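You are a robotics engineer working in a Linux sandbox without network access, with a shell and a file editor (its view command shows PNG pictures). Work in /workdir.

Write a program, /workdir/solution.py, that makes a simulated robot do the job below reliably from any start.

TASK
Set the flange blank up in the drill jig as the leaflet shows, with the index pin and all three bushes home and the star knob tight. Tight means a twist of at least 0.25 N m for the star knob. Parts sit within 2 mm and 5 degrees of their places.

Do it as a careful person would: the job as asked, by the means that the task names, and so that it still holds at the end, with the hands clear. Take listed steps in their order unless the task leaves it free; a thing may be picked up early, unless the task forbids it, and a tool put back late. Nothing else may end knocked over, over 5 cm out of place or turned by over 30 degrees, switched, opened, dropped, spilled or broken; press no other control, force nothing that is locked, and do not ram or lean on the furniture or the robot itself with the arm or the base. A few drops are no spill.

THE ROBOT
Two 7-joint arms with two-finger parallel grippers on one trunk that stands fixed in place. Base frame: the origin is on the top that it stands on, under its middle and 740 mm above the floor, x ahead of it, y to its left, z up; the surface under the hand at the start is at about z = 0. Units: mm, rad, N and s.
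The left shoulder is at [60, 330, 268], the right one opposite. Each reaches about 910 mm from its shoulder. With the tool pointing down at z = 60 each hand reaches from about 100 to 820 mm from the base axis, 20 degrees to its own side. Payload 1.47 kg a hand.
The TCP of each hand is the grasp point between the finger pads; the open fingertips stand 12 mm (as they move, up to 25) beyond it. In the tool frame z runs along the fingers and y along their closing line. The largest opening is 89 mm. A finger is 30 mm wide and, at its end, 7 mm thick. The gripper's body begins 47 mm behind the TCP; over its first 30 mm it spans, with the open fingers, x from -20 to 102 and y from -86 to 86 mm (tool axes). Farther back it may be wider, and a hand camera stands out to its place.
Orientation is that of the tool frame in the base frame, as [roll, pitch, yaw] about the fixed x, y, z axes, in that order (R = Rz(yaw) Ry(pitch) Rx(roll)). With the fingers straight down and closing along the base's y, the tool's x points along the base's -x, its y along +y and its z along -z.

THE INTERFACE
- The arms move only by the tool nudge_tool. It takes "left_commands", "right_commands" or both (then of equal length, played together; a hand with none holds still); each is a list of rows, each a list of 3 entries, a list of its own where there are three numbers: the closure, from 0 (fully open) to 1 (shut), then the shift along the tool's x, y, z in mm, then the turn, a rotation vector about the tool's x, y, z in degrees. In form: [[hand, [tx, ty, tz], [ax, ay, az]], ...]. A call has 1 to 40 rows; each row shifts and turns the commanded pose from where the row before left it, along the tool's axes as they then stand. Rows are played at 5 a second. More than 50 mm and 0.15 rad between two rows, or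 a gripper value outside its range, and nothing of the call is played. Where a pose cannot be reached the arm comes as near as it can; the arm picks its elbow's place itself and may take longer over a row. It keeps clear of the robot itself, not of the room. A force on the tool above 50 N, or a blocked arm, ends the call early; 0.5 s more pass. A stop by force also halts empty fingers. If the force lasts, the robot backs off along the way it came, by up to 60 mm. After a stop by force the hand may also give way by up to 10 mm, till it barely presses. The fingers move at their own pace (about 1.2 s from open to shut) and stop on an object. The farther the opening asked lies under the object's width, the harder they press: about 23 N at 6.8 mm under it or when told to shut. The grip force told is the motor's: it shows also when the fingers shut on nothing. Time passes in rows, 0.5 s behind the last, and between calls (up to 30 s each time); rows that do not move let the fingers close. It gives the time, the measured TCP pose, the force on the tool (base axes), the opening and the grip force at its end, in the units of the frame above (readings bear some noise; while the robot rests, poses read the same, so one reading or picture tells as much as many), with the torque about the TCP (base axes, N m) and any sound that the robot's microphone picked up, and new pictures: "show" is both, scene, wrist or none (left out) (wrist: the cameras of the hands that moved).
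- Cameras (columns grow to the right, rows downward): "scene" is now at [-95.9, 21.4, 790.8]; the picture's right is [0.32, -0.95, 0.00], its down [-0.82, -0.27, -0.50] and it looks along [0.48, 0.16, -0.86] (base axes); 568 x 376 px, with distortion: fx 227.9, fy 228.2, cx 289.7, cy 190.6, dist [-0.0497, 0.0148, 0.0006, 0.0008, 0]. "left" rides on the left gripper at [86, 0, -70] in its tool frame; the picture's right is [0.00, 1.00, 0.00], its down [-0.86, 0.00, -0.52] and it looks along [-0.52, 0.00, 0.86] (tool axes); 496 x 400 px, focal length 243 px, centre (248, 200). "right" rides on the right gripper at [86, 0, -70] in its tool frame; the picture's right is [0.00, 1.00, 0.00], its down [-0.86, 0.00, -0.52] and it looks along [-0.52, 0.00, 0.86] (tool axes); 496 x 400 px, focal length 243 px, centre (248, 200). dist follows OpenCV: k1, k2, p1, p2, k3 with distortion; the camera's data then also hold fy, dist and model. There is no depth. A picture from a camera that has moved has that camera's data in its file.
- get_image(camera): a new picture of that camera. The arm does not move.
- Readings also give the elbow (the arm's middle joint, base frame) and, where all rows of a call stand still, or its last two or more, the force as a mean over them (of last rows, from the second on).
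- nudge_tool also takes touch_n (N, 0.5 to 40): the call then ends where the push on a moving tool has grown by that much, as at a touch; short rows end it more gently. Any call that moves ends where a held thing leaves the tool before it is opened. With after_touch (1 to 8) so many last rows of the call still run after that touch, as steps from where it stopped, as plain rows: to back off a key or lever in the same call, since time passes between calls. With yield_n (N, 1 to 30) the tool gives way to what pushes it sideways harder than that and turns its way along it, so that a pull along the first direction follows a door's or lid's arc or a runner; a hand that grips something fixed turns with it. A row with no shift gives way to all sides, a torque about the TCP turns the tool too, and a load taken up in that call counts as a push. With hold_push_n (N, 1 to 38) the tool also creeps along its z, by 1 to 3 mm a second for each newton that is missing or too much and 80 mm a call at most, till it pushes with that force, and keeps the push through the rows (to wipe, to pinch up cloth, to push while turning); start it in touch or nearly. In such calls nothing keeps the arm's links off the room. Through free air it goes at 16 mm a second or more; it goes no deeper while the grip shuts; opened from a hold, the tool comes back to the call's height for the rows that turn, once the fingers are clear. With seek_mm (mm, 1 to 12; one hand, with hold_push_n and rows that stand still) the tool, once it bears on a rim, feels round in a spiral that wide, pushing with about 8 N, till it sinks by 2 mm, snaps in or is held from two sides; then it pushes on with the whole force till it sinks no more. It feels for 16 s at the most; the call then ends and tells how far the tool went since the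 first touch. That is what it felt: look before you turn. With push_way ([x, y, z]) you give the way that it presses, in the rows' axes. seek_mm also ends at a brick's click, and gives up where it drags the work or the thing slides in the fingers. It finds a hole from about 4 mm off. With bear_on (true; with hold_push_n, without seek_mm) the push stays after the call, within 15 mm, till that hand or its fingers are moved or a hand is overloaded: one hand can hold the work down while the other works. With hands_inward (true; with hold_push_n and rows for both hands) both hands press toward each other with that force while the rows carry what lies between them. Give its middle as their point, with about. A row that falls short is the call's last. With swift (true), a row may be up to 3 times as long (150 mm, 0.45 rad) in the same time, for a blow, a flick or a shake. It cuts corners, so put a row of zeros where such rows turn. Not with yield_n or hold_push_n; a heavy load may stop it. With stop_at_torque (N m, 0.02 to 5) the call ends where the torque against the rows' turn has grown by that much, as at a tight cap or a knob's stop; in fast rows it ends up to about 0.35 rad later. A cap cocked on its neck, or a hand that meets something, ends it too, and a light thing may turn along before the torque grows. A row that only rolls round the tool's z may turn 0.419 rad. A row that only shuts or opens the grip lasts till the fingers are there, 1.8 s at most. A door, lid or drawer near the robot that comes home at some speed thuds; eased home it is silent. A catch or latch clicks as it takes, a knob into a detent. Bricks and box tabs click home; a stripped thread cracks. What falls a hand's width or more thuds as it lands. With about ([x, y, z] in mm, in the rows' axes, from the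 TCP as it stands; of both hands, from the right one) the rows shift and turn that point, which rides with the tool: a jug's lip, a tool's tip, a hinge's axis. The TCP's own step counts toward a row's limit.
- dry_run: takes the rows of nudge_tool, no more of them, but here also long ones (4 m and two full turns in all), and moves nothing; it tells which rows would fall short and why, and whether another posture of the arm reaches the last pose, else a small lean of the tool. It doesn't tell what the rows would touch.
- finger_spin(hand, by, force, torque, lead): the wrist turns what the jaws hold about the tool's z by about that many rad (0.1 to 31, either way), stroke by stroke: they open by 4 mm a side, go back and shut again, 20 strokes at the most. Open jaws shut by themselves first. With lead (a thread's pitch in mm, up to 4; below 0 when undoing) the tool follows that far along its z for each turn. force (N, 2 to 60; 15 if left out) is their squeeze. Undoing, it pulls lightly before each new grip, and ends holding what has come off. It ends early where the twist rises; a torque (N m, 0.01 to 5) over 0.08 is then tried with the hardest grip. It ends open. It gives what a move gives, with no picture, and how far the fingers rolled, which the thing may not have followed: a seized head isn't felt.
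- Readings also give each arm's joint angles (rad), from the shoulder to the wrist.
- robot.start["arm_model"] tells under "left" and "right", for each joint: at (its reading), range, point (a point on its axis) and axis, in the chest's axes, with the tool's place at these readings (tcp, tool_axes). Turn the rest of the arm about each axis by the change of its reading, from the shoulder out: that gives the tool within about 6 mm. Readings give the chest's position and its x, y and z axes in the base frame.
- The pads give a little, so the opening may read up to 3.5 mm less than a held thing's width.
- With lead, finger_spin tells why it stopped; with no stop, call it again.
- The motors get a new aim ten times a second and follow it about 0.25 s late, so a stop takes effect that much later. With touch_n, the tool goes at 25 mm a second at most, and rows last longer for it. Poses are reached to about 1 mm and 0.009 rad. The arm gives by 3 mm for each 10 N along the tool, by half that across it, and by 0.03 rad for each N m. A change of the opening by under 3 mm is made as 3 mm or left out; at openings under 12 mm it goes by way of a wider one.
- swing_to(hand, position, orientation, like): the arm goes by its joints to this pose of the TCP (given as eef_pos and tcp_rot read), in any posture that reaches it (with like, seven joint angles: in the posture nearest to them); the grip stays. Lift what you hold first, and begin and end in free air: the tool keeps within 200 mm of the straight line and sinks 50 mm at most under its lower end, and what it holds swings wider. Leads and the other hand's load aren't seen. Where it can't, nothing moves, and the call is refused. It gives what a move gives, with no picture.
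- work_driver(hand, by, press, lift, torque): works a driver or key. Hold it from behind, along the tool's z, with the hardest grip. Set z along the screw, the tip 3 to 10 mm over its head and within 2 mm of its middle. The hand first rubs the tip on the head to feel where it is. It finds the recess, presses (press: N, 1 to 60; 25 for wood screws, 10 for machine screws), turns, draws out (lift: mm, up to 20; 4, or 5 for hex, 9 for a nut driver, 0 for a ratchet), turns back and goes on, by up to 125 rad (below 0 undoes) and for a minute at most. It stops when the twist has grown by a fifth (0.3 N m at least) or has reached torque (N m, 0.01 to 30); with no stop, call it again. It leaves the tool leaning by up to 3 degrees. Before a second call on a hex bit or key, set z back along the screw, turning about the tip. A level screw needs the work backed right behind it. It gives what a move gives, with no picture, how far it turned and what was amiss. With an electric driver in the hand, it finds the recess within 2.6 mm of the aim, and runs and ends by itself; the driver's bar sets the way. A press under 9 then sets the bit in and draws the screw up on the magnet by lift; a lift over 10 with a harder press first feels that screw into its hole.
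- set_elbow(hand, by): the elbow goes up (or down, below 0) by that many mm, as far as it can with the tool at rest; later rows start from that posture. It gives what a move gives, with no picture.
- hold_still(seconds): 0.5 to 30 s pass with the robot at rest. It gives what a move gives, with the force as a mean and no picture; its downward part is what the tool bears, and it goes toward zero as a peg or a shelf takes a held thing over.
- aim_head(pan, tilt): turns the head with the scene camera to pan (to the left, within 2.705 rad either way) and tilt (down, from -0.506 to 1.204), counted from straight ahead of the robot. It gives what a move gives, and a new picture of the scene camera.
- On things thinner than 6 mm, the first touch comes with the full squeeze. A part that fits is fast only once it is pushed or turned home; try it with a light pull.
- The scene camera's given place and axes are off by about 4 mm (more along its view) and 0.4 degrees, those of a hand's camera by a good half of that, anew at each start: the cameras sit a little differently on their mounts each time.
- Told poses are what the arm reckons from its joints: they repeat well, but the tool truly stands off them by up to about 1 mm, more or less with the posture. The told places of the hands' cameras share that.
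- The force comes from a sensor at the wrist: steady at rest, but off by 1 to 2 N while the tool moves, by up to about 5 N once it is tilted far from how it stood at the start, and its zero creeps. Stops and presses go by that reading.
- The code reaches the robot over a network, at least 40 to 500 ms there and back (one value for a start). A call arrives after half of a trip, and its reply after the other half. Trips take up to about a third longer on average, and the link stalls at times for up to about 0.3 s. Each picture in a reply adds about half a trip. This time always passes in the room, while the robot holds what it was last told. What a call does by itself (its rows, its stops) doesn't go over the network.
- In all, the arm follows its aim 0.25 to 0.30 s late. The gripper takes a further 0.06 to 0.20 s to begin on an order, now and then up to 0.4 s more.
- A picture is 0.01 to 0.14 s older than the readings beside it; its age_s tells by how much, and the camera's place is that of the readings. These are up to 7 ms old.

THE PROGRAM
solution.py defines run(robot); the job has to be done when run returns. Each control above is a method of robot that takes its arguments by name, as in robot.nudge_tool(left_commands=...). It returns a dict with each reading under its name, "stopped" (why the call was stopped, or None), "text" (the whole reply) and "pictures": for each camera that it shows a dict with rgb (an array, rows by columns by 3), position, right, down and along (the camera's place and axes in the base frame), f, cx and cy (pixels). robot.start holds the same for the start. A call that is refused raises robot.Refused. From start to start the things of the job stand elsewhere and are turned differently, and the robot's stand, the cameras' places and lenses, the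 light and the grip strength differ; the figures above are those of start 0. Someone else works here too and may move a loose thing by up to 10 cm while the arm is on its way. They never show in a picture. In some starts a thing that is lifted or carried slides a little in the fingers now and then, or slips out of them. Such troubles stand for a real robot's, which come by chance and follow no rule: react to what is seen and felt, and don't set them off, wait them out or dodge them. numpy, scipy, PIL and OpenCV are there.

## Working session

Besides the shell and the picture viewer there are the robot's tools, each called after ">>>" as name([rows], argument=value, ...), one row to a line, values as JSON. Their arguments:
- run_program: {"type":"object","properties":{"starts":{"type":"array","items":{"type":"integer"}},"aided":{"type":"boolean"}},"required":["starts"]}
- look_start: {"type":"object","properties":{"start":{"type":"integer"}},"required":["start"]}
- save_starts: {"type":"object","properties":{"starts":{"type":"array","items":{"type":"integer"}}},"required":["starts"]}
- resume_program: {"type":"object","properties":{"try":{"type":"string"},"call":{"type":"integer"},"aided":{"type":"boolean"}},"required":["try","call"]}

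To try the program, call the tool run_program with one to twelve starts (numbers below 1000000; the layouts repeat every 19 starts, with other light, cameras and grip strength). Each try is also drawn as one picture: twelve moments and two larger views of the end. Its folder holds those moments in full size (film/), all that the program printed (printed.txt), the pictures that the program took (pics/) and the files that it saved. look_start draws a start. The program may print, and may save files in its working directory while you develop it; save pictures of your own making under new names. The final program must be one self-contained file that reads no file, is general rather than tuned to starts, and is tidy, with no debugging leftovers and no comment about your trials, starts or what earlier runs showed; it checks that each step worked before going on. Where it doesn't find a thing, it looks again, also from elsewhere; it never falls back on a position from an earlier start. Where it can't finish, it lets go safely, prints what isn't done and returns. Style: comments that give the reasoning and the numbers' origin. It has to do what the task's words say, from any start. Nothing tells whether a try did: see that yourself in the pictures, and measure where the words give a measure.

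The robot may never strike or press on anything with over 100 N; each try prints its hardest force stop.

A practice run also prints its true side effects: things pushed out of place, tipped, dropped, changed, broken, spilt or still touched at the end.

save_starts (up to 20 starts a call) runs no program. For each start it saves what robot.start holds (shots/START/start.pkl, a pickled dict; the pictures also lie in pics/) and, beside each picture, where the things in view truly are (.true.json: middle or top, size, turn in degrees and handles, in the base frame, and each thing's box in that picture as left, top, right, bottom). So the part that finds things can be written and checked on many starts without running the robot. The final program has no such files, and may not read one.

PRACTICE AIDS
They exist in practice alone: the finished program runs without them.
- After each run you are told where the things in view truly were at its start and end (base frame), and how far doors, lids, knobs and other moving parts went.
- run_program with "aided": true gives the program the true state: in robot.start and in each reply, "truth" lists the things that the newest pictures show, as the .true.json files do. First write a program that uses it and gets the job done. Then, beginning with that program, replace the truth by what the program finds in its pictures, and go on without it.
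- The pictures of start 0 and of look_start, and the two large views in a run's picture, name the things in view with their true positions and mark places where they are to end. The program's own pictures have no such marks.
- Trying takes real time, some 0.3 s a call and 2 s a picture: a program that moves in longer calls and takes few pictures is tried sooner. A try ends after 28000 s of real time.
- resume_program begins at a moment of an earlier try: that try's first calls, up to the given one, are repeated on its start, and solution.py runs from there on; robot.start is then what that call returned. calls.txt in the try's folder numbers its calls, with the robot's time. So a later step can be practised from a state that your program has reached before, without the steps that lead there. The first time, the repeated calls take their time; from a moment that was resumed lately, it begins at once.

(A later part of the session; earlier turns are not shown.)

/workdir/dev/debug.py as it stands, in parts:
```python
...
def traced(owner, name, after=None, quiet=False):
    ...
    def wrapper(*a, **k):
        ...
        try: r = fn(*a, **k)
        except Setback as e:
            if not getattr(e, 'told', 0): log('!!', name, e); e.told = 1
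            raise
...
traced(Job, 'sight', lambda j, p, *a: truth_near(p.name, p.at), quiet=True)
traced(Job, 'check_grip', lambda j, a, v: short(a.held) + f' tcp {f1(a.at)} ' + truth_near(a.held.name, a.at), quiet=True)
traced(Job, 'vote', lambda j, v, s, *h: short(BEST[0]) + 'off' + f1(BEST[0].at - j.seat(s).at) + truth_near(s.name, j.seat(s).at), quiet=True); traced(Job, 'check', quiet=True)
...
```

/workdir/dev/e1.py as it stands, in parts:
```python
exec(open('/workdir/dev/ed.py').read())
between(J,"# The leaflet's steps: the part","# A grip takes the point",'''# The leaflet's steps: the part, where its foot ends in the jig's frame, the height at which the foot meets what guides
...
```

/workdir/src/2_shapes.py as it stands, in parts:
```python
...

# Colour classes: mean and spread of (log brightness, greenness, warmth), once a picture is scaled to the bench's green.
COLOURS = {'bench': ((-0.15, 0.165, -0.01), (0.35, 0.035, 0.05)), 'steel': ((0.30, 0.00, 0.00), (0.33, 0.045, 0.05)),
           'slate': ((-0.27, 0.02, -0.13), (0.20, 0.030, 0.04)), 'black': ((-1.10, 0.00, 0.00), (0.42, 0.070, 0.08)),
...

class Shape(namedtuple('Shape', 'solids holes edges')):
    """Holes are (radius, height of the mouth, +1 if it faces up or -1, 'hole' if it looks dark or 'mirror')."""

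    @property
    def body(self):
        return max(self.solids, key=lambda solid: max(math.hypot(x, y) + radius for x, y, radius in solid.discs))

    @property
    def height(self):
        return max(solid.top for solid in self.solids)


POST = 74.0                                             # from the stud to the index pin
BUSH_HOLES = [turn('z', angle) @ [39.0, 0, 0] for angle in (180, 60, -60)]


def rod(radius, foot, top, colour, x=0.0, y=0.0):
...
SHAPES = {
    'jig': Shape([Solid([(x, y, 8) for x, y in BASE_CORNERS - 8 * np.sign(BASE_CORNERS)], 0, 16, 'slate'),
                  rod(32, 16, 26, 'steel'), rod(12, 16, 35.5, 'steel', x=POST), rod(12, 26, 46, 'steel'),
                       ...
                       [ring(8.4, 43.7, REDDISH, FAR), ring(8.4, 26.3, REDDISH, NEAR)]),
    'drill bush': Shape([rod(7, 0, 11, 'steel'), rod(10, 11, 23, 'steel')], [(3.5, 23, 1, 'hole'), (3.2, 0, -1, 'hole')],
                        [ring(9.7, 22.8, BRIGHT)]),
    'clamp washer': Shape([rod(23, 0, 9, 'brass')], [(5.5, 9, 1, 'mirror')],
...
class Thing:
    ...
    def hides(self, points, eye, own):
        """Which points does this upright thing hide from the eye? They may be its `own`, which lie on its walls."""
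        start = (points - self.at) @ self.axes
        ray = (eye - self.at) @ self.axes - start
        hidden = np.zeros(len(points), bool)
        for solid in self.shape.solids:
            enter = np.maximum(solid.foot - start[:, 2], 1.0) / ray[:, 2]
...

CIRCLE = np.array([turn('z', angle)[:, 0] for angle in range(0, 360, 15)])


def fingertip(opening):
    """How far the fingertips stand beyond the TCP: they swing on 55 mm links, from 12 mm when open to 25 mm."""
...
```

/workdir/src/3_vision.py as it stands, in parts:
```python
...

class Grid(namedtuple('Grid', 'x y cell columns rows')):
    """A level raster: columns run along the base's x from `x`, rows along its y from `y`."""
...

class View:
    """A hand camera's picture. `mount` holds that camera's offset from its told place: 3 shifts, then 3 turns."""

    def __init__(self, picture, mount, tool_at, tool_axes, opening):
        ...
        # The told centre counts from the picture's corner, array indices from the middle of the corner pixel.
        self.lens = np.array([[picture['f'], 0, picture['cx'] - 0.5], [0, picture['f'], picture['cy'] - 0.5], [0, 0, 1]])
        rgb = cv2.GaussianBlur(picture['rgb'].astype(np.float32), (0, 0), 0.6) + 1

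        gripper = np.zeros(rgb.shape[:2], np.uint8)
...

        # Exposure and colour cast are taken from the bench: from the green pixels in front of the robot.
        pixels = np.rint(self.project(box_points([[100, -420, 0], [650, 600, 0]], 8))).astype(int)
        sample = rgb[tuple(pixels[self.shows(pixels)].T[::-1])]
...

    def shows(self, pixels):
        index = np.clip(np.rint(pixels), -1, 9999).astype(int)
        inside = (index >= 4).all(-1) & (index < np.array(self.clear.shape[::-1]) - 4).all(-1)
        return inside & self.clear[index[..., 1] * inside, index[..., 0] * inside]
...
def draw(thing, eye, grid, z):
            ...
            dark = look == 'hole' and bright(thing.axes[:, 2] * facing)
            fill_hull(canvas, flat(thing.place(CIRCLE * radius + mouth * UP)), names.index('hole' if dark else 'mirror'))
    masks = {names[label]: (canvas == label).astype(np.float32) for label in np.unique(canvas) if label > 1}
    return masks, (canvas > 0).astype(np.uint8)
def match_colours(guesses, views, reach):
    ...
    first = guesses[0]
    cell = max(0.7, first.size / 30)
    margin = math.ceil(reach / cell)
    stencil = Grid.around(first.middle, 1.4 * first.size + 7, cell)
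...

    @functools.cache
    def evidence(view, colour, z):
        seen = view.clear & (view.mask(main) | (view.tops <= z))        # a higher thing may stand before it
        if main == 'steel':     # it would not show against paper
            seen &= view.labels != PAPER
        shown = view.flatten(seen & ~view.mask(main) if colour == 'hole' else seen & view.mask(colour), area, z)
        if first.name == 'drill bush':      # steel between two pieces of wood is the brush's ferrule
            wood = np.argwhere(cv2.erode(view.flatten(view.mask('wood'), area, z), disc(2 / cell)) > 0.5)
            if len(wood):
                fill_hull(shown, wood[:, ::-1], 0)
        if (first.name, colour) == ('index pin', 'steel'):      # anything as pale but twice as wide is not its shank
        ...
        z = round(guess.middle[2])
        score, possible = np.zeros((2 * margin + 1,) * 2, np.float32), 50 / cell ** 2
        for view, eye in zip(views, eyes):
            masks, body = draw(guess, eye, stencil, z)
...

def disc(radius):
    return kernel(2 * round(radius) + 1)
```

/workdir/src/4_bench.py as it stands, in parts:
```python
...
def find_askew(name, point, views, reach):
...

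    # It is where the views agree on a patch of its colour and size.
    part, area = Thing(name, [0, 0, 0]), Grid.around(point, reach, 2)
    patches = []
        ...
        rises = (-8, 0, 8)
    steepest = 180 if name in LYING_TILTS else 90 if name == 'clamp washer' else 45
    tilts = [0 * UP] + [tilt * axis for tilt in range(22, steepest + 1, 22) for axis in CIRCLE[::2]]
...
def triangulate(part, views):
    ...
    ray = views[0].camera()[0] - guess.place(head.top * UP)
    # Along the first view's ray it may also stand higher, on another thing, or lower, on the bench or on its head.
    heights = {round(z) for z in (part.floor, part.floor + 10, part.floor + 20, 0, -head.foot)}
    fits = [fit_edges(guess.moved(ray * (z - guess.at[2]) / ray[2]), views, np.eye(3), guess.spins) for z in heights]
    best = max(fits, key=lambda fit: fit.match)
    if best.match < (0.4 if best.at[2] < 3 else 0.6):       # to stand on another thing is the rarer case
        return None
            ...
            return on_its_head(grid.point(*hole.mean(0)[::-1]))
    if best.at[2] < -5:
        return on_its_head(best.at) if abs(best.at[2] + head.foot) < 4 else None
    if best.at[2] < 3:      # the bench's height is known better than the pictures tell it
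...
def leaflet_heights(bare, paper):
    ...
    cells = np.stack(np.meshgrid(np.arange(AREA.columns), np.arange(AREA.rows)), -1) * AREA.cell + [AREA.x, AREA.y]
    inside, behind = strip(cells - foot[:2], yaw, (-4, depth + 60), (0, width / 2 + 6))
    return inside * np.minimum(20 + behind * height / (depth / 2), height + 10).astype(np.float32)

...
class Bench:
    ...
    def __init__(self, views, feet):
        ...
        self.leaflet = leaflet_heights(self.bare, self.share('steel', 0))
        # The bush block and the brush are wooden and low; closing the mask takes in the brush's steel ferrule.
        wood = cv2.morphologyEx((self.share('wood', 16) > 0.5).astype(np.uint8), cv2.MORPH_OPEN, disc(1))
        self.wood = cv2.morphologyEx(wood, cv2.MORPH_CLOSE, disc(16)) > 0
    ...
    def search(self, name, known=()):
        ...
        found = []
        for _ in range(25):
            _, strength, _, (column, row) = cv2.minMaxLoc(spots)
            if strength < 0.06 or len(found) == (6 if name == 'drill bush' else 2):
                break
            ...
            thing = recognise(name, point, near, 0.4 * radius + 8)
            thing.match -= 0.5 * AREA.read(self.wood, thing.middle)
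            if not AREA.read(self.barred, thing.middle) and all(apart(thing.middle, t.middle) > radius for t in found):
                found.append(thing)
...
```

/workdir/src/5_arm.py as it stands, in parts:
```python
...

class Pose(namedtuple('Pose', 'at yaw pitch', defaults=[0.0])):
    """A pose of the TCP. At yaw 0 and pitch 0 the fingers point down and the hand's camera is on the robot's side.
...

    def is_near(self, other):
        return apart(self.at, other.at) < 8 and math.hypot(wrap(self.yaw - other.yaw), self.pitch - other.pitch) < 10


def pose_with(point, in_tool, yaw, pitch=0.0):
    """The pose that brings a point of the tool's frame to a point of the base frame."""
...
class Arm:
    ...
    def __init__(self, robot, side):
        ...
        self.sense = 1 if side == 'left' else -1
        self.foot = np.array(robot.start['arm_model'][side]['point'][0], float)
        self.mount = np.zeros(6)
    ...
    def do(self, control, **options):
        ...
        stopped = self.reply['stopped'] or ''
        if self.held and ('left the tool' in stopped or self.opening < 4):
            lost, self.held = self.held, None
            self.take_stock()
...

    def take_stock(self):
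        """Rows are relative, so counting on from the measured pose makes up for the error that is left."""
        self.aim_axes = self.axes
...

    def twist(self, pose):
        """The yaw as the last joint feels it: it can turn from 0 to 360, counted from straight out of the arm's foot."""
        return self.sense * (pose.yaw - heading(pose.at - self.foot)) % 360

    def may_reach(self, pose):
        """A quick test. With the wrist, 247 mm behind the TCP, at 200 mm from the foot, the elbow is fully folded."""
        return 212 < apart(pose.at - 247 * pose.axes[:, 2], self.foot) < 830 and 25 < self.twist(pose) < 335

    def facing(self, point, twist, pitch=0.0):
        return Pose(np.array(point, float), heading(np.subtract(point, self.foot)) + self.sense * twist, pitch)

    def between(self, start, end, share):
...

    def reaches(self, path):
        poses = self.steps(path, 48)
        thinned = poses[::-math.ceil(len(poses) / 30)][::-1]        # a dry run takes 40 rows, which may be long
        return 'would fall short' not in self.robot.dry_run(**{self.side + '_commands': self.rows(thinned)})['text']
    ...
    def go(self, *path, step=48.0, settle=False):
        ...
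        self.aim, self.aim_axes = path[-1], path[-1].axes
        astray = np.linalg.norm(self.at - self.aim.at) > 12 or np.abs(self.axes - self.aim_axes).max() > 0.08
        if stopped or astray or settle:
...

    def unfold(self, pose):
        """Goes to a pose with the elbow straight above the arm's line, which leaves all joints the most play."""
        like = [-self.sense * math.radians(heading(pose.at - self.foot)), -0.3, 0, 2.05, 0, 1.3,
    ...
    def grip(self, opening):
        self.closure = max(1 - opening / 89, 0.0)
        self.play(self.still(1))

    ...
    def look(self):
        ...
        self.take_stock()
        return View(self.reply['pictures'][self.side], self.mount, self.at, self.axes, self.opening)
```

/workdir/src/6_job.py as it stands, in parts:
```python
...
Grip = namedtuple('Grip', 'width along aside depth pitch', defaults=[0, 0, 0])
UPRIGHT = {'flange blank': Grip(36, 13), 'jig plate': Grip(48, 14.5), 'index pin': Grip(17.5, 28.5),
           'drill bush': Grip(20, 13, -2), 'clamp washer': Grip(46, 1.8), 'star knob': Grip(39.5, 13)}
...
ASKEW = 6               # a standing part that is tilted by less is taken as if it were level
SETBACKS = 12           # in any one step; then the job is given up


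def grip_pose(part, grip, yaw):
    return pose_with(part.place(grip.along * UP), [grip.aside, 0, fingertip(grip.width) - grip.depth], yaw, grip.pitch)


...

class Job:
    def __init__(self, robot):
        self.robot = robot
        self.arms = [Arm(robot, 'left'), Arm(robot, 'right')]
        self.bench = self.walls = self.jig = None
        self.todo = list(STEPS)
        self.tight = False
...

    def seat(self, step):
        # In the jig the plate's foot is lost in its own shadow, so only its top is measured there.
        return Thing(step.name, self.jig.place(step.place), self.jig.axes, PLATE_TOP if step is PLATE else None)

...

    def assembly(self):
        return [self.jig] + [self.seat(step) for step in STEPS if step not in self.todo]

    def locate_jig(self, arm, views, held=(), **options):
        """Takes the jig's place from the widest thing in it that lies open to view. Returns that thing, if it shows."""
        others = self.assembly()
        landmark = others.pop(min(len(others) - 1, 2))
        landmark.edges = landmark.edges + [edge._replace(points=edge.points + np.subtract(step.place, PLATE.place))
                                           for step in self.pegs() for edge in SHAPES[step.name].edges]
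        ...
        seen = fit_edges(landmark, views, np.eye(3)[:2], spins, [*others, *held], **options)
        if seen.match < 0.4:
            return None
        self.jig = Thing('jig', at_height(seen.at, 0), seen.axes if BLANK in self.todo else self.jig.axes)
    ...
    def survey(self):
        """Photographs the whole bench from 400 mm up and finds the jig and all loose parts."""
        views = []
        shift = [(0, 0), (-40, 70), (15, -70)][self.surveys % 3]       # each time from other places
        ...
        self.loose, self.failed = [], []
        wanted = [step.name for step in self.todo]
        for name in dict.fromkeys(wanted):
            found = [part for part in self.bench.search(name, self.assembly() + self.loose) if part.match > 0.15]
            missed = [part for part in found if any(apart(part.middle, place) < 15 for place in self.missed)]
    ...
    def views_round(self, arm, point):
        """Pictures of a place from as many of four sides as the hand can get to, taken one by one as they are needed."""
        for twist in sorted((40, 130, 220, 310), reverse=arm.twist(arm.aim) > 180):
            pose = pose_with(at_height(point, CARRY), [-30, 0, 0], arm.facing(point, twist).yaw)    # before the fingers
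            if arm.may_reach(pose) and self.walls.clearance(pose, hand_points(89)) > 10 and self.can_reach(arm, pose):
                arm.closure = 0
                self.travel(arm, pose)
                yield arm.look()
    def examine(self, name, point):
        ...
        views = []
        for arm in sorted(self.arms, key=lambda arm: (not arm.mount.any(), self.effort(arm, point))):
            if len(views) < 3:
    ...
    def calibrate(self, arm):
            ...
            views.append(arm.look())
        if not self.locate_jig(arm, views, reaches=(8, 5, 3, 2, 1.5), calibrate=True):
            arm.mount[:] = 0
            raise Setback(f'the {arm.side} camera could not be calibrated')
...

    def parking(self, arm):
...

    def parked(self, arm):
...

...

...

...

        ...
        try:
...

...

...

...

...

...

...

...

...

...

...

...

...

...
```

View /workdir/runs/029_start125/film.png

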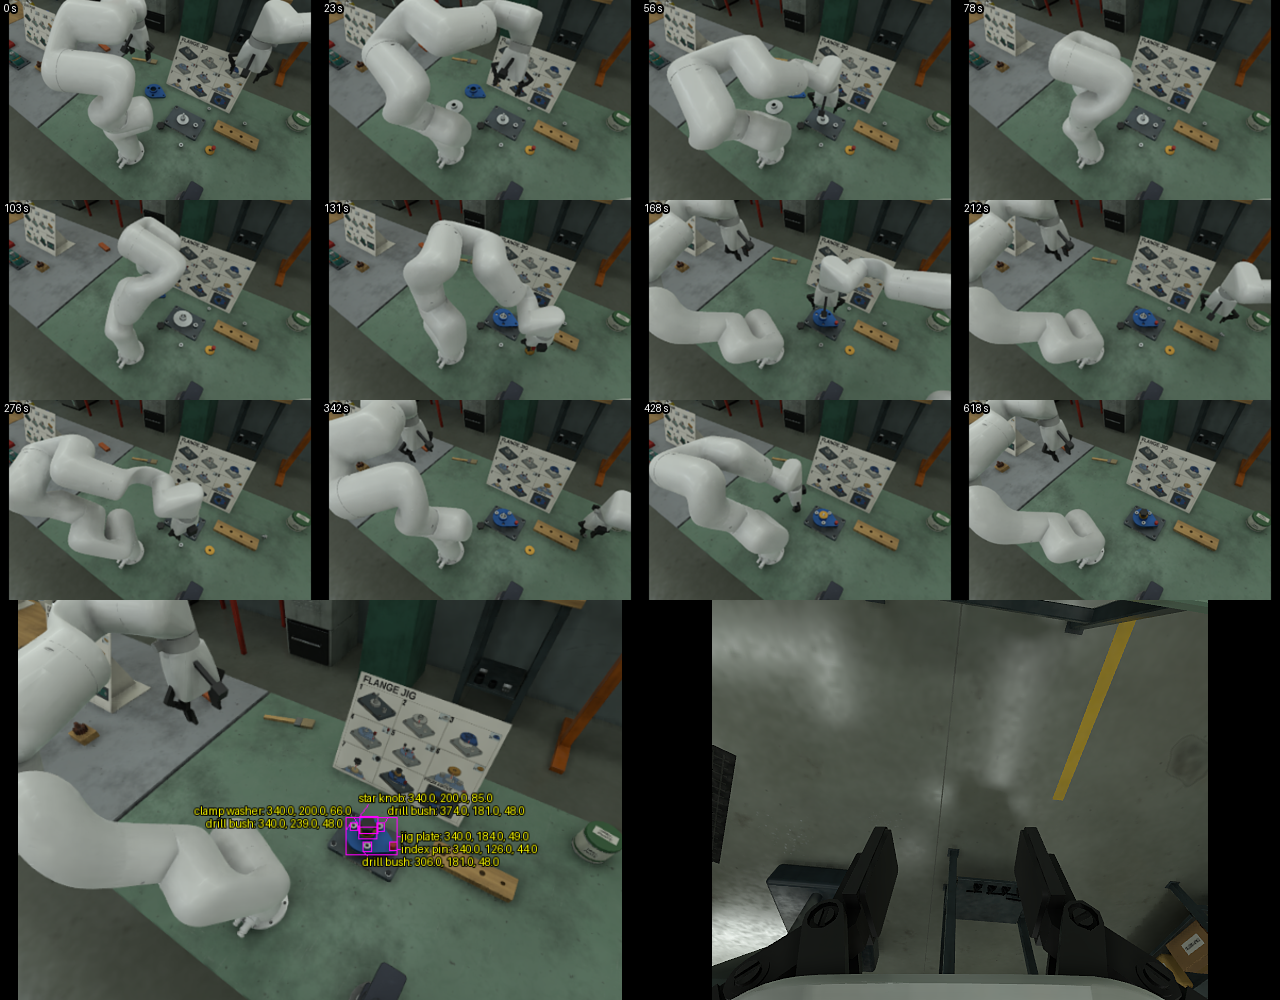

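```bash
cd /workdir && cat > /tmp/tidy1.py <<'E'
exec(open('/workdir/dev/ed.py').read())
# ---- shapes
sub(S, """# Colour classes: mean and spread of (log brightness, greenness, warmth), once a picture is scaled to the bench's green.
""", """# Colour classes, sampled from pictures of the things: mean and spread of (log brightness, greenness, warmth), once a
# picture is scaled to the bench's green. The lid is that of the tin of paste, which must not pass for bench.
""")
sub(S, """class Shape(namedtuple('Shape', 'solids holes edges')):
    \"\"\"Holes are (radius, height of the mouth, +1 if it faces up or -1, 'hole' if it looks dark or 'mirror').\"\"\"
""", """class Shape(namedtuple('Shape', 'solids holes edges')):
    \"\"\"Holes are (radius, height of the mouth, +1 if it faces up or -1, 'hole' if it looks dark or 'mirror').

    Edges lie a few tenths of a millimetre inside the solids, since the parts are chamfered.
    \"\"\"
""")
sub(S, """    def body(self):
        return max(""", """    def body(self):
        \"\"\"The widest solid.\"\"\"
        return max(""")
sub(S, """    'drill bush': Shape([rod(7, 0, 11, 'steel'), rod(10, 11, 23, 'steel')], [(3.5, 23, 1, 'hole'), (3.2, 0, -1, 'hole')],
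                        [ring(9.7, 22.8, BRIGHT)]),""", """    'drill bush': Shape([rod(7, 0, 11, 'steel'), rod(10, 11, 23, 'steel')],
                        [(3.5, 23, 1, 'hole'), (3.2, 0, -1, 'hole')], [ring(9.7, 22.8, BRIGHT)]),""")
sub(S, """    'jig': Shape([Solid(""", """    # The jig: base, table, post for the pin, spigot, stud and four bolts.
    'jig': Shape([Solid(""")
sub(S, """CIRCLE = np.array([turn('z', angle)[:, 0] for angle in range(0, 360, 15)])


""", "")
sub(S, """BUSH_HOLES = [turn('z', angle) @ [39.0, 0, 0] for angle in (180, 60, -60)]
""", """BUSH_HOLES = [turn('z', angle) @ [39.0, 0, 0] for angle in (180, 60, -60)]
CIRCLE = np.array([turn('z', angle)[:, 0] for angle in range(0, 360, 15)])
""")
sub(S, """        \"\"\"Which points does this upright thing hide from the eye? They may be its `own`, which lie on its walls.\"\"\"
""", """        \"\"\"Which points does this upright thing hide from the eye? They may be its `own`, which lie on its walls.

        The margins of 1 to 2 mm allow for the error in its place.
        \"\"\"
""")
# ---- vision
sub(V, """        self.lens = np.array([[picture['f'], 0, picture['cx'] - 0.5], [0, picture['f'], picture['cy'] - 0.5], [0, 0, 1]])
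        rgb = cv2.GaussianBlur(picture['rgb'].astype(np.float32), (0, 0), 0.6) + 1
""", """        focal, cx, cy = picture['f'], picture['cx'] - 0.5, picture['cy'] - 0.5
        self.lens = np.array([[focal, 0, cx], [0, focal, cy], [0, 0, 1]])
        rgb = cv2.GaussianBlur(picture['rgb'].astype(np.float32), (0, 0), 0.6) + 1      # less grain, and no zeros
""")
sub(V, """        # Exposure and colour cast are taken from the bench: from the green pixels in front of the robot.
""", """        # Exposure and colour cast are taken from the bench: from the green pixels in front of the robot. Its green is
        # a fifth above its red and blue, so 8 % sets it apart from grey; 115 is its level in a well exposed picture.
""")
sub(V, """    def shows(self, pixels):
        index""", """    def shows(self, pixels):
        \"\"\"Which pixels are off the gripper and clear of the picture's border?\"\"\"
        index""")
sub(V, """            fill_hull(canvas, flat(thing.place(CIRCLE * radius + mouth * UP)), names.index('hole' if dark else 'mirror'))
""", """            rim = thing.place(CIRCLE * radius + mouth * UP)
            fill_hull(canvas, flat(rim), names.index('hole' if dark else 'mirror'))
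""")
sub(V, """    cell = max(0.7, first.size / 30)
""", """    cell = max(0.7, first.size / 30)        # some 60 cells across the thing, but none finer than a pixel
""")
sub(V, """        score, possible = np.zeros((2 * margin + 1,) * 2, np.float32), 50 / cell ** 2
""", """        score = np.zeros((2 * margin + 1,) * 2, np.float32)
        possible = 50 / cell ** 2       # counting 50 square millimetres more keeps a mere glimpse from matching well
""")
sub(V, """@functools.cache
def kernel(width):
    return cv2.getStructuringElement(cv2.MORPH_ELLIPSE, (width, width))


def disc(radius):
    return kernel(2 * round(radius) + 1)


""", "")
sub(V, """class View:
""", """def disc(radius):
    return cv2.getStructuringElement(cv2.MORPH_ELLIPSE, (2 * round(radius) + 1,) * 2)


class View:
""")
# ---- bench
sub(B, """    # It is where the views agree on a patch of its colour and size.
""", """    # It is where the views agree on a patch of its colour and size, at any height up to the top of the stud.
""")
sub(B, """    steepest = 180 if""", """    # The small parts may rest any way up, the washer also on its edge, and the two large ones only lean.
    steepest = 180 if""")
sub(B, """    # Along the first view's ray it may also stand higher, on another thing, or lower, on the bench or on its head.
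""", """    # Along the first view's ray it may also stand higher, on another thing, or lower, on the bench or on its head.
    # A fit finds it from about 5 mm off, so the guesses are 10 mm apart.
""")
sub(B, """    if best.at[2] < -5:
""", """    if best.at[2] < -5:     # it seems sunk into the bench by the length of its shank when it stands on its head
""")
sub(B, """    inside, behind = strip(cells - foot[:2], yaw, (-4, depth + 60), (0, width / 2 + 6))
""", """    # The card rises from its foot to a ridge. All is given a margin, and most of all the back, which cannot be seen.
    inside, behind = strip(cells - foot[:2], yaw, (-4, depth + 60), (0, width / 2 + 6))
""")
sub(B, """        # The bush block and the brush are wooden and low; closing the mask takes in the brush's steel ferrule.
""", """        # The bush block and the brush are wooden and at most 22 mm high; closing the mask takes in the brush's ferrule.
""")
sub(B, """        for _ in range(25):
            _, strength, _, (column, row) = cv2.minMaxLoc(spots)
            if strength < 0.06 or""", """        # A part makes a spot of 0.2 to 0.5. The strongest are tried, till there are twice as many as the job has.
        for _ in range(25):
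            _, strength, _, (column, row) = cv2.minMaxLoc(spots)
            if strength < 0.06 or""")
sub(B, """            thing.match -= 0.5 * AREA.read(self.wood, thing.middle)
""", """            thing.match -= 0.5 * AREA.read(self.wood, thing.middle)     # steel amid wood is likelier the ferrule
""")
# ---- arm
sub(A, """        \"\"\"The yaw as the last joint feels it: it can turn from 0 to 360, counted from straight out of the arm's foot.\"\"\"
""", """        \"\"\"The yaw as the last joint feels it: it can turn from 0 to 360, counted from the line out of the foot.\"\"\"
""")
sub(A, """        \"\"\"A quick test. With the wrist, 247 mm behind the TCP, at 200 mm from the foot, the elbow is fully folded.\"\"\"
""", """        \"\"\"A quick test that the joints have some play left.

        The wrist is 247 mm behind the TCP. At 200 mm from the foot the elbow is fully folded, and at 830 stretched.
        \"\"\"
""")
sub(A, """        if self.held and ('left the tool' in stopped or self.opening < 4):
""", """        if self.held and ('left the tool' in stopped or self.opening < 4):      # no part is thinner than 9 mm
""")
sub(A, """        astray = np.linalg""", """        # A hand that follows its rows ends within a few millimetres; more than 12, or 5 degrees, means a joint's limit.
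        astray = np.linalg""")
sub(A, """        self.closure = max(1 - opening / 89, 0.0)
""", """        self.closure = max(1 - opening / WIDEST, 0.0)
""")
sub(A, """class Pose(namedtuple(""", """WIDEST = 89     # the gripper's largest opening


class Pose(namedtuple(""")
s=open(J).read().replace('hand_points(89)','hand_points(WIDEST)').replace('opening / 89','opening / WIDEST').replace('1 - 60 / 89','1 - 60 / WIDEST     # 10 mm a side round the knob'); open(J,'w').write(s)
sub(A, """def pose_with(""", """def pose_with(""")
sub(A, """    def is_near(self, other):
""", """    def is_near(self, other):
        \"\"\"Would a grip in the other pose be much the same grip?\"\"\"
""")
sub(A, """    def facing(self, point, twist, pitch=0.0):
""", """    def facing(self, point, twist, pitch=0.0):
        \"\"\"The pose at a point with a given twist.\"\"\"
""")
sub(A, """    def reaches(self, path):
""", """    def reaches(self, path):
        \"\"\"Asks the robot whether it could follow a path.\"\"\"
""")
E
python3 /tmp/tidy1.py && grep -n '89' src/*.py | head; sed -n '/^class Job/,$p' src/6_job.py | grep -n 'def ' | wc -l; cat dev/t_sv.py | head -40
```

```text
src/5_arm.py:4:WIDEST = 89     # the gripper's largest opening
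43
exec(open('/workdir/dev/off.py').read())
import re,os
from multiprocessing import Pool
cv2.setNumThreads(1)
def surveys(run,limit=4):
    out=[];cur=None
    for l in open(f'{run}/log.txt'):
        if '> survey' in l: cur=[]
        elif '= survey' in l and cur: out.append(cur); cur=None
        elif cur is not None and '. look v' in l: cur.append(int(re.search(r'look v(\d+)',l)[1]))
    return [(os.path.basename(run),x) for x in out[:limit] if len(x)==8]
def one(job):
    run,ns=job; vs=[lv(run,n) for n in ns]; T={}
    if not vs[0].truth: return ''
    for v in vs:
        for t in v.truth: 
            if not any(u['name']==t['name'] and apart(u['centre'],t['centre'])<8 for u in T.values()): T[len(T)]=t
    T=list(T.values()); b=Bench(vs,[np.array([60,330,0]),np.array([60,-330,0])]); m=re.search(r'survey +\(<jig \[(\S+) (\S+) \S+ y(\S+)',open(f'/workdir/runs/{run}/log.txt').read()); jig=Thing('jig',[float(m[1]),float(m[2]),0],turn('z',float(m[3])))
    jm=b.search('jig')[0].match if ns[0]==1 else 1
    seated=[t for t in T if t['name'] in SHAPES and apart(t['centre'],jig.at)<80 and t['centre'][2]>35]
    known=[jig]+([Thing('jig plate',jig.at+36*UP,jig.axes)] if any(t['name']=='jig plate' for t in seated) else []); out=[f'jig {jm:.2f}']*int(jm<.55)
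    for name in dict.fromkeys(s.name for s in STEPS):
        true=[t for t in T if t['name']==name and t not in seated]
        if not true: continue
        found=b.search(name,known); good=[];bad=[]
        for p in found:
            t=min(true,key=lambda t:apart(t['centre'],p.middle))
            if apart(t['centre'],p.middle)<(25 if name=='jig plate' else 10):
                good.append(p); known.append(p)
                if abs(t['tilt']-p.tilt)>30: out.append(f"STANCE {name.split()[-1]} {t['tilt']}/{p.tilt:.0f}")
                if t['tilt']>20: out.append(f"[t{t['tilt']} {p.match:.2f}]")
            else: bad.append(p)
        lo=min([p.match for p in good],default=-1); hi=max([p.match for p in bad],default=-1)
        if len(good)<len(true): out.append(f'MISS {name}')
        if lo<.4 or hi>lo-.3: out.append(f"{name.split()[-1]} {lo:.2f}"+(f">{hi:.2f}@{bad[0].middle[0]:.0f},{bad[0].middle[1]:.0f}" if hi>.15 else ''))
    return f'{run[4:]}/{ns[0]}: '+' '.join(out) if out else ''
if __name__=='__main__':
    jobs=[j for r in sorted(glob.glob('/workdir/runs/'+(sys.argv[1] if len(sys.argv)>1 else '01[6-9]*'))) if os.path.exists(r+'/log.txt') for j in surveys(r,1 if 'start55' in r else 8)]
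    print(len(jobs),'surveys'); print(*[x for x in Pool(2).map(one,jobs) if x],sep='\n')
```

```bash
cd /workdir && dev/build.sh dev/debug.py; cat dev/off.py | head -30; cat > /tmp/chk.py <<'E'
exec(open('/workdir/dev/t_sv.py').read().split("def one(")[0])
import pickle
st=pickle.load(open(sorted(glob.glob('/workdir/shots/*/start.pkl'))[0],'rb'))
m=st['arm_model']['left']; P=np.array(m['point']); print(P.round(), m['tcp'])
S={}
for run in ['029_start109','029_start113','029_start116','029_start125']:
    _,ns=surveys('/workdir/runs/'+run)[0]; vs=[lv(run,n) for n in ns]
    b=Bench(vs,[np.array([60,330,0]),np.array([60,-330,0])])
    T={(t['name'],round(t['centre'][0]),round(t['centre'][1])) for v in vs for t in v.truth if t['name'] in SHAPES}
    for name,x,y in T:
        body=SHAPES[name].body; radius = max(math.hypot(x_, y_) + r for x_, y_, r in body.discs) if name != 'jig plate' else body.discs[0][2]
        share = np.maximum(*[b.share(body.colour, z) for z in (body.top - 2, min(body.top, radius))])
        spots = np.subtract(*[cv2.GaussianBlur(share, (0, 0), k * radius / AREA.cell) for k in (0.6, 1.4)])
        S.setdefault(name,[]).append(round(float(AREA.read(cv2.dilate(spots,disc(5)),[x,y,0])),2))
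    print([int(np.median(v.raw[...,1][v.mask('bench')])) for v in vs] if hasattr(vs[0],'raw') else '')
print(S)
E
python3 /tmp/chk.py
```

```text
1627 solution.py
import sys,glob,pickle,time
sys.path.insert(0,'/workdir/dev')
for f in sorted(glob.glob('/workdir/src/[0-9]*.py')): exec(compile(open(f).read(),f,'exec'))
from mont import mont
def load(f,mount=None):
    d=pickle.load(open(f,'rb')); h=d.get('hand') or ('left' if any(k in f for k in('jig','plate','blank')) else 'right'); st=d['st']
    m=mount[h] if mount is not None else np.zeros(6)
    v=View(d['pic'],m,np.array(st[h+'_eef_pos']),Rotation.from_euler('xyz',st[h+'_tcp_rot']).as_matrix(),st[h+'_grip_width'])
    v.truth=d.get('truth'); v.hand=h; v.file=f; v.raw=d['pic']['rgb']; v.st=st
    return v
PAL=np.array([(60,140,60),(255,255,255),(130,110,100),(0,0,0),(255,60,0),(0,0,255),(0,220,255),(60,120,170),(0,255,0),(200,200,120)],np.uint8)
def labimg(v):
    im=PAL[v.labels].copy(); im[~v.clear]=(im[~v.clear]*.5+[120,0,120]).astype(np.uint8); return im
def overlay(v,things,centre,half=45,k=4):
    u=np.rint(v.project(np.array(centre,float))).astype(int); x0,y0=u-half
    im=cv2.warpAffine(v.raw[...,::-1],np.array([[k,0,(0.5-x0)*k-.5],[0,k,(0.5-y0)*k-.5]]),(2*half*k,2*half*k),flags=cv2.INTER_CUBIC)
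    im=(255*(im/255.)**.75).astype(np.uint8)
    for t,mode in things:
        if mode=='edges':
            loc,px,n,_=trace_edges(v,t,1.5,())
            for p in v.project(t.place(loc)): cv2.circle(im,(int((p[0]+.5-x0)*k),int((p[1]+.5-y0)*k)),1,(255,0,255),-1)
        else:
            for p in v.project(t.outline()): cv2.circle(im,(int((p[0]+.5-x0)*k),int((p[1]+.5-y0)*k)),1,(0,255,255),-1)
    return im
np.set_printoptions(suppress=True,precision=2,linewidth=200)
def lv(run,n):
    f=f'/workdir/runs/{run}/v{n:03d}.pkl'; d=pickle.load(open(f,'rb')); v=load(f,{d['hand']:d['mount'].copy()}); v.held=d['held'] and Thing(*d['held']); v.number=n
    return v
def true_thing(v,name,near):
    t=min([t for t in v.truth if t['name']==name],key=lambda t:apart(t['centre'],near)); h=SHAPES[name].height
[[ 60. 330.   0.]
 [ 60. 330.   0.]
 [ 27. 531. 211.]
 [ 70. 512. 235.]
 [342. 294. 274.]
 [342. 294. 274.]
 [396. 240. 177.]] [396.1, 239.7, 27.4]
[113, 119, 101, 112, 108, 100, 112, 108]
[118, 122, 124, 114, 142, 142, 148, 145]
[105, 101, 93, 94, 105, 107, 111, 103]
[119, 115, 115, 116, 111, 103, 113, 120]
{'clamp washer': [0.5, 0.5, 0.5, 0.38], 'drill bush': [0.39, 0.39, 0.5, 0.4, 0.39, 0.42, 0.36, 0.35, 0.44, 0.5, 0.48, 0.49], 'jig plate': [0.47, 0.47, 0.48, 0.47], 'flange blank': [0.48, 0.47, 0.47, 0.49], 'index pin': [0.44, 0.46, 0.46, 0.47], 'star knob': [0.52, 0.53, 0.52, 0.49]}
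```

```bash
cd /workdir && cat > /tmp/tidy2.py <<'E'
exec(open('/workdir/dev/ed.py').read())
sub(B, """        # A part makes a spot of 0.2 to 0.5. The strongest are tried, till there are twice as many as the job has.
""", """        # A standing part makes a spot of about 0.4, a lying or half hidden one less. The strongest spots are tried,
        # till there are twice as many as the job has of that part.
""")
sub(A, """        The wrist is 247 mm behind the TCP. At 200 mm from the foot the elbow is fully folded, and at 830 stretched.
""", """        The wrist is 247 mm behind the TCP. At 200 mm from the foot the elbow is fully folded, and at 725 stretched.
""")
sub(A, "self.foot) < 830 and", "self.foot) < 725 and")

sub(J, """UPRIGHT = {'flange blank'""", """# Each part is taken by its hub or head, so that it hangs straight.
UPRIGHT = {'flange blank'""")
sub(J, """SETBACKS = 12           # in any one step; then the job is given up
""", """SETBACKS = 12           # in any one step, which allows for all ways to take a part; then the job is given up
""")
sub(J, """def grip_pose(part, grip, yaw):
""", """def grip_pose(part, grip, yaw):
    \"\"\"The pose of the hand that holds a part in a grip.\"\"\"
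""")
sub(J, """class Job:
    def __init__""", """class Job:
    \"\"\"What is known of the bench, what is still to do, and how it is done.\"\"\"

    def __init__""")
sub(J, """        self.bench = self.walls = self.jig = None
""", """        self.bench = self.walls = self.jig = None       # known after the first survey
""")
sub(J, """    def seat(self, step):
""", """    def seat(self, step):
        \"\"\"A step's part where it is to end.\"\"\"
""")
sub(J, """    def assembly(self):
""", """    def assembly(self):
        \"\"\"The jig and the parts that are in it.\"\"\"
""")
sub(J, """        \"\"\"Takes the jig's place from the widest thing in it that lies open to view. Returns that thing, if it shows.\"\"\"
        others = self.assembly()
        landmark = others.pop(min(len(others) - 1, 2))
""", """        \"\"\"Takes the jig's place from the widest thing in it that lies open to view. Returns that thing, if it shows.\"\"\"
        others = self.assembly()
        landmark = others.pop(min(len(others) - 1, 2))      # the plate, or else the blank, or else the jig itself
""")
sub(J, """        \"\"\"Photographs the whole bench from 400 mm up and finds the jig and all loose parts.\"\"\"
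""", """        \"\"\"Photographs the whole bench and finds the jig and all loose parts.

        From 400 mm up the hands clear the leaflet, and eight pictures show each place in reach from several sides.
        \"\"\"
""")
sub(J, """        wanted = [step.name for step in self.todo]
        for name""", """        wanted = [step.name for step in self.todo]
        # A part in plain view matches by 0.5 or more. The bar is set far lower, as each is looked at again from close.
        for name""")
sub(J, """        \"\"\"Pictures of a place from as many of four sides as the hand can get to, taken one by one as they are needed.\"\"\"
""", """        \"\"\"Pictures of a place from as many of four sides as the hand can get to, each taken when it is asked for.\"\"\"
""")
sub(J, """        if not self.locate_jig(arm, views, reaches=(8, 5, 3, 2, 1.5), calibrate=True):
""", """        # The survey and the camera's offset together misplace the jig by up to 8 pixels, so the search starts there.
        if not self.locate_jig(arm, views, reaches=(8, 5, 3, 2, 1.5), calibrate=True):
""")
sub(J, """    def parking(self, arm):
        return arm.facing([280, 620 * arm.sense, 320], 30)

    def parked(self, arm):
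        return apart(arm.aim.at, self.parking(arm).at) < 30

    def make_room(self, arm):
        for other in self.arms:
            if other is not arm and not self.parked(other):
                self.travel(other, self.parking(other))
""", """    def make_room(self, arm):
        \"\"\"Parks the other arm.\"\"\"
        for other in self.arms:
            if other is not arm and not other.parked:
                self.travel(other, other.parking)
""")
sub(A, """    def take_stock(self):
""", """    @property
    def parking(self):
        \"\"\"Out to its own side, clear of the other arm, and higher than all on the bench.\"\"\"
        return self.facing([280, 620 * self.sense, 320], 30)

    @property
    def parked(self):
        return apart(self.aim.at, self.parking.at) < 30

    def take_stock(self):
""")
s=open(J).read().replace('self.parking(arm)','arm.parking').replace('self.parked(arm)','arm.parked'); open(J,'w').write(s)
sub(J, """    def effort(self, arm, point):
        \"\"\"Which arm is to go to a place: within 450 mm of both, the one that is out already.\"\"\"
        return max(apart(point, arm.foot), 450) + 60 * arm.parked

""", "")
sub(A, """    def twist(self, pose):
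""", """    def effort(self, point):
        \"\"\"Ranks the arms for going to a place: the nearer one, but within 450 mm of both the one that is out.\"\"\"
        return max(apart(point, self.foot), 450) + 60 * self.parked

    def twist(self, pose):
""")
s=open(J).read().replace('self.effort(arm, point)','arm.effort(point)').replace('self.effort(arm, part.at)','arm.effort(part.at)'); open(J,'w').write(s)
sub(J, """        needed = min(20,""", """        # It keeps 20 mm from the walls and 200 mm from the foot, unless it begins or ends nearer than that.
        needed = min(20,""")
sub(J, """            for spare in (22, 12):
""", """            for spare in (22, 12):      # the jaws open by 11 mm a side, or by 6 where it is tight
""")
sub(J, """            seen = recognise(part.name, part.middle, views, 40, part.floor)
""", """            seen = recognise(part.name, part.middle, views, 40, part.floor)     # moved further, it needs a new survey
""")
sub(J, """    def hover(self, arm, part, pose):
        arm.go(pose.raised(part.outline()[:, 2].max() + 42), step=30)       # the fingertips stay 17 mm above the part

""", "")
sub(A, """    def unfold(self, pose):
""", """    def hover(self, part, pose):
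        \"\"\"Goes above a pose, with the fingertips at least 17 mm clear of a part.\"\"\"
        self.go(pose.raised(part.top + 42), step=30)

    def unfold(self, pose):
""")
sub(S, """    @property
    def spins(self):""", """    @property
    def top(self):
        return self.outline()[:, 2].max()

    @property
    def spins(self):""")
sub(J, """        higher = max(part, seen, key=lambda thing: thing.outline()[:, 2].max())
        self.hover(arm, higher, pose""", """        arm.hover(max(part, seen, key=lambda thing: thing.top), pose""")
sub(J, "self.hover(arm, part, pose)", "arm.hover(part, pose)")
sub(J, "if part.outline()[:, 2].max() > part.shape.height + 3", "if part.top > part.shape.height + 3")
sub(J, """        if apart(seen.middle, part.middle) > 12:
            return seen
""", """        if apart(seen.middle, part.middle) > 12:        # it has been moved, and the grip must be planned anew
            return seen
""")
sub(J, """        arm.feel(pose, 6)
        if arm.at[2] > pose""", """        arm.feel(pose, 6)       # well above the 2 N by which the sensor errs in motion
        if arm.at[2] > pose""")
sub(J, """        if not -5 < arm.opening - grip.width < 4.5:
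""", """        if not -5 < arm.opening - grip.width < 4.5:     # the pads give by 3.5 mm, and the knob's lobes add 4 mm
""")
sub(J, """        for _ in range(8):
            part, examined""", """        for _ in range(8):      # enough to calibrate, and to move a part, lay it down and stand it up, twice over
            part, examined""")
sub(J, """        spots = [spot for spot in box_points""", """        # Patches with room for the fingers all round, where the arm can turn the hand freely.
        spots = [spot for spot in box_points""")
sub(J, """                if abs(axes[2, 2]) > 0.7 or held""", """                if abs(axes[2, 2]) > 0.7 or held""")
sub(J, """    def fitting(self, arm, seat, yaw):
        \"\"\"The pose in which the held part is in its seat.\"\"\"
        if seat.name == 'jig plate':
            yaw = seat.yaw - heading(Pose(UP, 0).axes @ arm.held.axes[:, 0])
        return pose_with(seat.at, arm.held.at, yaw)

    def fitting_yaw(self, arm, seat):
""", """    def fitting_yaw(self, arm, seat):
        \"\"\"The hand's yaw for fitting the held part: with room round the fingers, and little turning.\"\"\"
""")
s=open(J).read().replace('self.fitting(arm, ','arm.fitting('); open(J,'w').write(s)
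between(J, "    def check_grip(self, arm, view):", "    def insert(self", "")
sub(J, "        self.check_grip(arm, view)\n", "        arm.check_grip(view)\n")
s=open(A).read()
s=s.replace("""        return View(self.reply['pictures'][self.side], self.mount, self.at, self.axes, self.opening)
""", """        return View(self.reply['pictures'][self.side], self.mount, self.at, self.axes, self.opening)

    def check_grip(self, view):
        \"\"\"Measures where the part now sits in the fingers. Only a wide part's size tells how far away it is.\"\"\"
        part = self.held.carried(view.tool_at, view.tool_axes)
        ray = part.place(part.shape.body.top * UP) - view.camera()[0]
        ray, across = ray / np.linalg.norm(ray), view.tool_axes[:, 1]
        shifts = [np.cross(ray, across), across] + [ray] * (part.name not in LYING_TILTS)
        # It may have slid along the pads. Of fits that are as good, the one nearest to where it was gripped is taken.
        fits = [fit_edges(part.moved(slide * shifts[0]), [view], shifts, part.spins) for slide in (0, -3, 3, -6, 6)]
        best = max(fits, key=lambda fit: fit.match - 0.03 * np.linalg.norm(fit.at - part.at))
        if best.match > FITS:
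            self.held = best.relative(view.tool_at, view.tool_axes)

    def fitting(self, seat, yaw):
        \"\"\"The pose in which the held part is in its seat. The plate leaves no choice of yaw.\"\"\"
        if seat.name == 'jig plate':
            yaw = seat.yaw - heading(Pose(UP, 0).axes @ self.held.axes[:, 0])
        return pose_with(seat.at, self.held.at, yaw)
""")
open(A,'w').write(s)
sub(V, """class Grid(""", """FITS = 0.4      # the share of its edges that a thing shows even in poor light; chance gives about half as much


class Grid(""")
sub(B, "(0.4 if best.at[2] < 3 else 0.6)", "(FITS if best.at[2] < 3 else 1.5 * FITS)")
sub(J, "        if seen.match < 0.4:\n", "        if seen.match < FITS:\n")
sub(J, "        if seen.match < 0.4 or step is PLATE", "        if seen.match < FITS or step is PLATE")
sub(J, """        plate = PLATE not in self.todo and self.locate_jig(arm, [view], held)       # a held blank or plate hides the jig
""", """        plate = PLATE not in self.todo and self.locate_jig(arm, [view], held)       # a held blank or plate hides it
""")
sub(J, """        # The mouths are chamfered, and draw the part in if the hand gives way to them.
""", """        # The mouths are chamfered, and draw the part in if the hand gives way to them. The fits are loose, so a light
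        # push will do, and it creeps at some 16 mm a second. A part that stays on the rim is felt into its hole.
""")
sub(J, """    def start_thread(self, arm):
        \"\"\"Gives the knob its first half turn under a light push, and tries with a light pull whether it has caught.\"\"\"
        foot = arm.held.carried(arm.at, arm.axes).at
        arm.push(4, 0.4, [pose_with(foot, arm.held.at, arm.aim.yaw - angle) for angle in range(21, 211, 21)])
        height = arm.at[2]
        arm.feel(arm.aim.shifted(12 * UP), 10, step=1)      # from a push of 4 N to a pull of 6 N
        if arm.at[2] > height + 4:
            raise Setback('the star knob has not caught the thread')
""", """    def start_thread(self, arm):
        \"\"\"Gives the knob its first half turn under a light push, and tries with a light pull whether it has caught.\"\"\"
        foot = arm.held.carried(arm.at, arm.axes).at
        arm.push(4, 0.4, [pose_with(foot, arm.held.at, arm.aim.yaw - angle) for angle in range(21, 211, 21)])
        height = arm.at[2]
        arm.feel(arm.aim.shifted(12 * UP), 10, step=1)      # from a push of 4 N to a pull of 6 N
        if arm.at[2] > height + 4:      # the arm itself gives by 3 mm under those 10 N
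            raise Setback('the star knob has not caught the thread')
        arm.let_go()
        self.todo.remove(KNOB)
""")
sub(J, """            self.start_thread(arm)
            arm.let_go()
            self.todo.remove(KNOB)
""", """            self.start_thread(arm)
""")
sub(J, """            return -int(trace_edges(view, seat, 1, others)[3] >= 12)
""", """            return -int(trace_edges(view, seat, 1, others)[3] >= 12)        # unless its seat is all but hidden
""")
sub(J, """        return -int(np.linalg.norm(np.cross(offset, ray)) > 1.5 * np.linalg.norm(ray))      # along the ray, little shows
""", """        # An offset along the ray hardly shows in a picture, so only one of 1.5 mm across it counts against the part.
        return -int(np.linalg.norm(np.cross(offset, ray)) > 1.5 * np.linalg.norm(ray))
""")
sub(J, """    def reopen(self, steps):
""", """    def reopen(self, steps):
        \"\"\"Puts steps back on the list. Their parts are likeliest to lie askew on the jig.\"\"\"
""")
sub(J, """        \"\"\"Runs the knob down its 9 mm of thread, six turns of 1.5 mm, and tightens it with twice the twist asked for.\"\"\"
""", """        \"\"\"Runs the knob down its 9 mm of thread, six turns of 1.5 mm, and tightens it to twice the 0.25 N m asked.\"\"\"
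""")
sub(J, """    def advance(self, step):
""", """    def advance(self, step):
        \"\"\"One attempt at a step, from whatever state the last one left.\"\"\"
""")
sub(J, """    def withdraw(self, arm):
""", """    def withdraw(self, arm):
        \"\"\"Parks an arm with its hand empty.\"\"\"
""")
sub(J, """    def work(self):
""", """    def work(self):
        \"\"\"Does the steps in their order, each till it has worked, and leaves the hands clear in any case.\"\"\"
""")
sub(J, """        \"\"\"Tells whether an action worked; if not, prints why.\"\"\"
        try:
            action(*arguments)
        except (Setback, self.robot.Refused) as setback:
""", """        \"\"\"Tells whether an action worked; if not, prints why. A picture on which a fit breaks down is a setback too.\"\"\"
        try:
            action(*arguments)
        except (Setback, self.robot.Refused, ValueError, cv2.error) as setback:
""")
sub(D, "traced(Job, 'check_grip', lambda j, a, v:", "traced(Arm, 'check_grip', lambda a, v:")
sub(D, """        except Setback as e:
""", """        except (ValueError, cv2.error) as e:
            if not getattr(e, 'told', 0): log('!! CRASH', traceback.format_exc()); e.told = 1
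            raise
        except Setback as e:
""")
E
python3 /tmp/tidy2.py && dev/build.sh dev/debug.py && awk 'length>120{print FILENAME":"FNR": "length}' src/*.py; grep -n 'self.parking\|self.parked\|self.effort\|self.hover\|self.fitting(\|self.check_grip' src/6_job.py dev/drop*.py dev/debug.py
```

```text
1663 solution.py
src/6_job.py:161: 122
```

```bash
cd /workdir && cat > /tmp/tidy3.py <<'E'
exec(open('/workdir/dev/ed.py').read())
sub(J, """            pose = pose_with(at_height(point, CARRY), [-30, 0, 0], arm.facing(point, twist).yaw)    # before the fingers
            if arm.may_reach(pose) and self.walls.clearance(pose, hand_points(WIDEST)) > 10 and self.can_reach(arm, pose):
""", """            pose = pose_with(at_height(point, CARRY), [-30, 0, 0], arm.facing(point, twist).yaw)    # before the fingers
            has_room = self.walls.clearance(pose, hand_points(WIDEST)) > 10
            if has_room and arm.may_reach(pose) and self.can_reach(arm, pose):
""")
sub(J, "# the pads give by 3.5 mm, and the knob's lobes add 4 mm", "# the pads give by 3.5 mm; the knob's lobes add as much")
sub(V, "# the share of its edges that a thing shows even in poor light; chance gives about half as much", "# a fit that finds a smaller share of a thing's edges may be chance")
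E
python3 /tmp/tidy3.py && dev/build.sh dev/debug.py && awk 'length>120{print FILENAME":"FNR": "length}' src/*.py
```

```text
1664 solution.py
```

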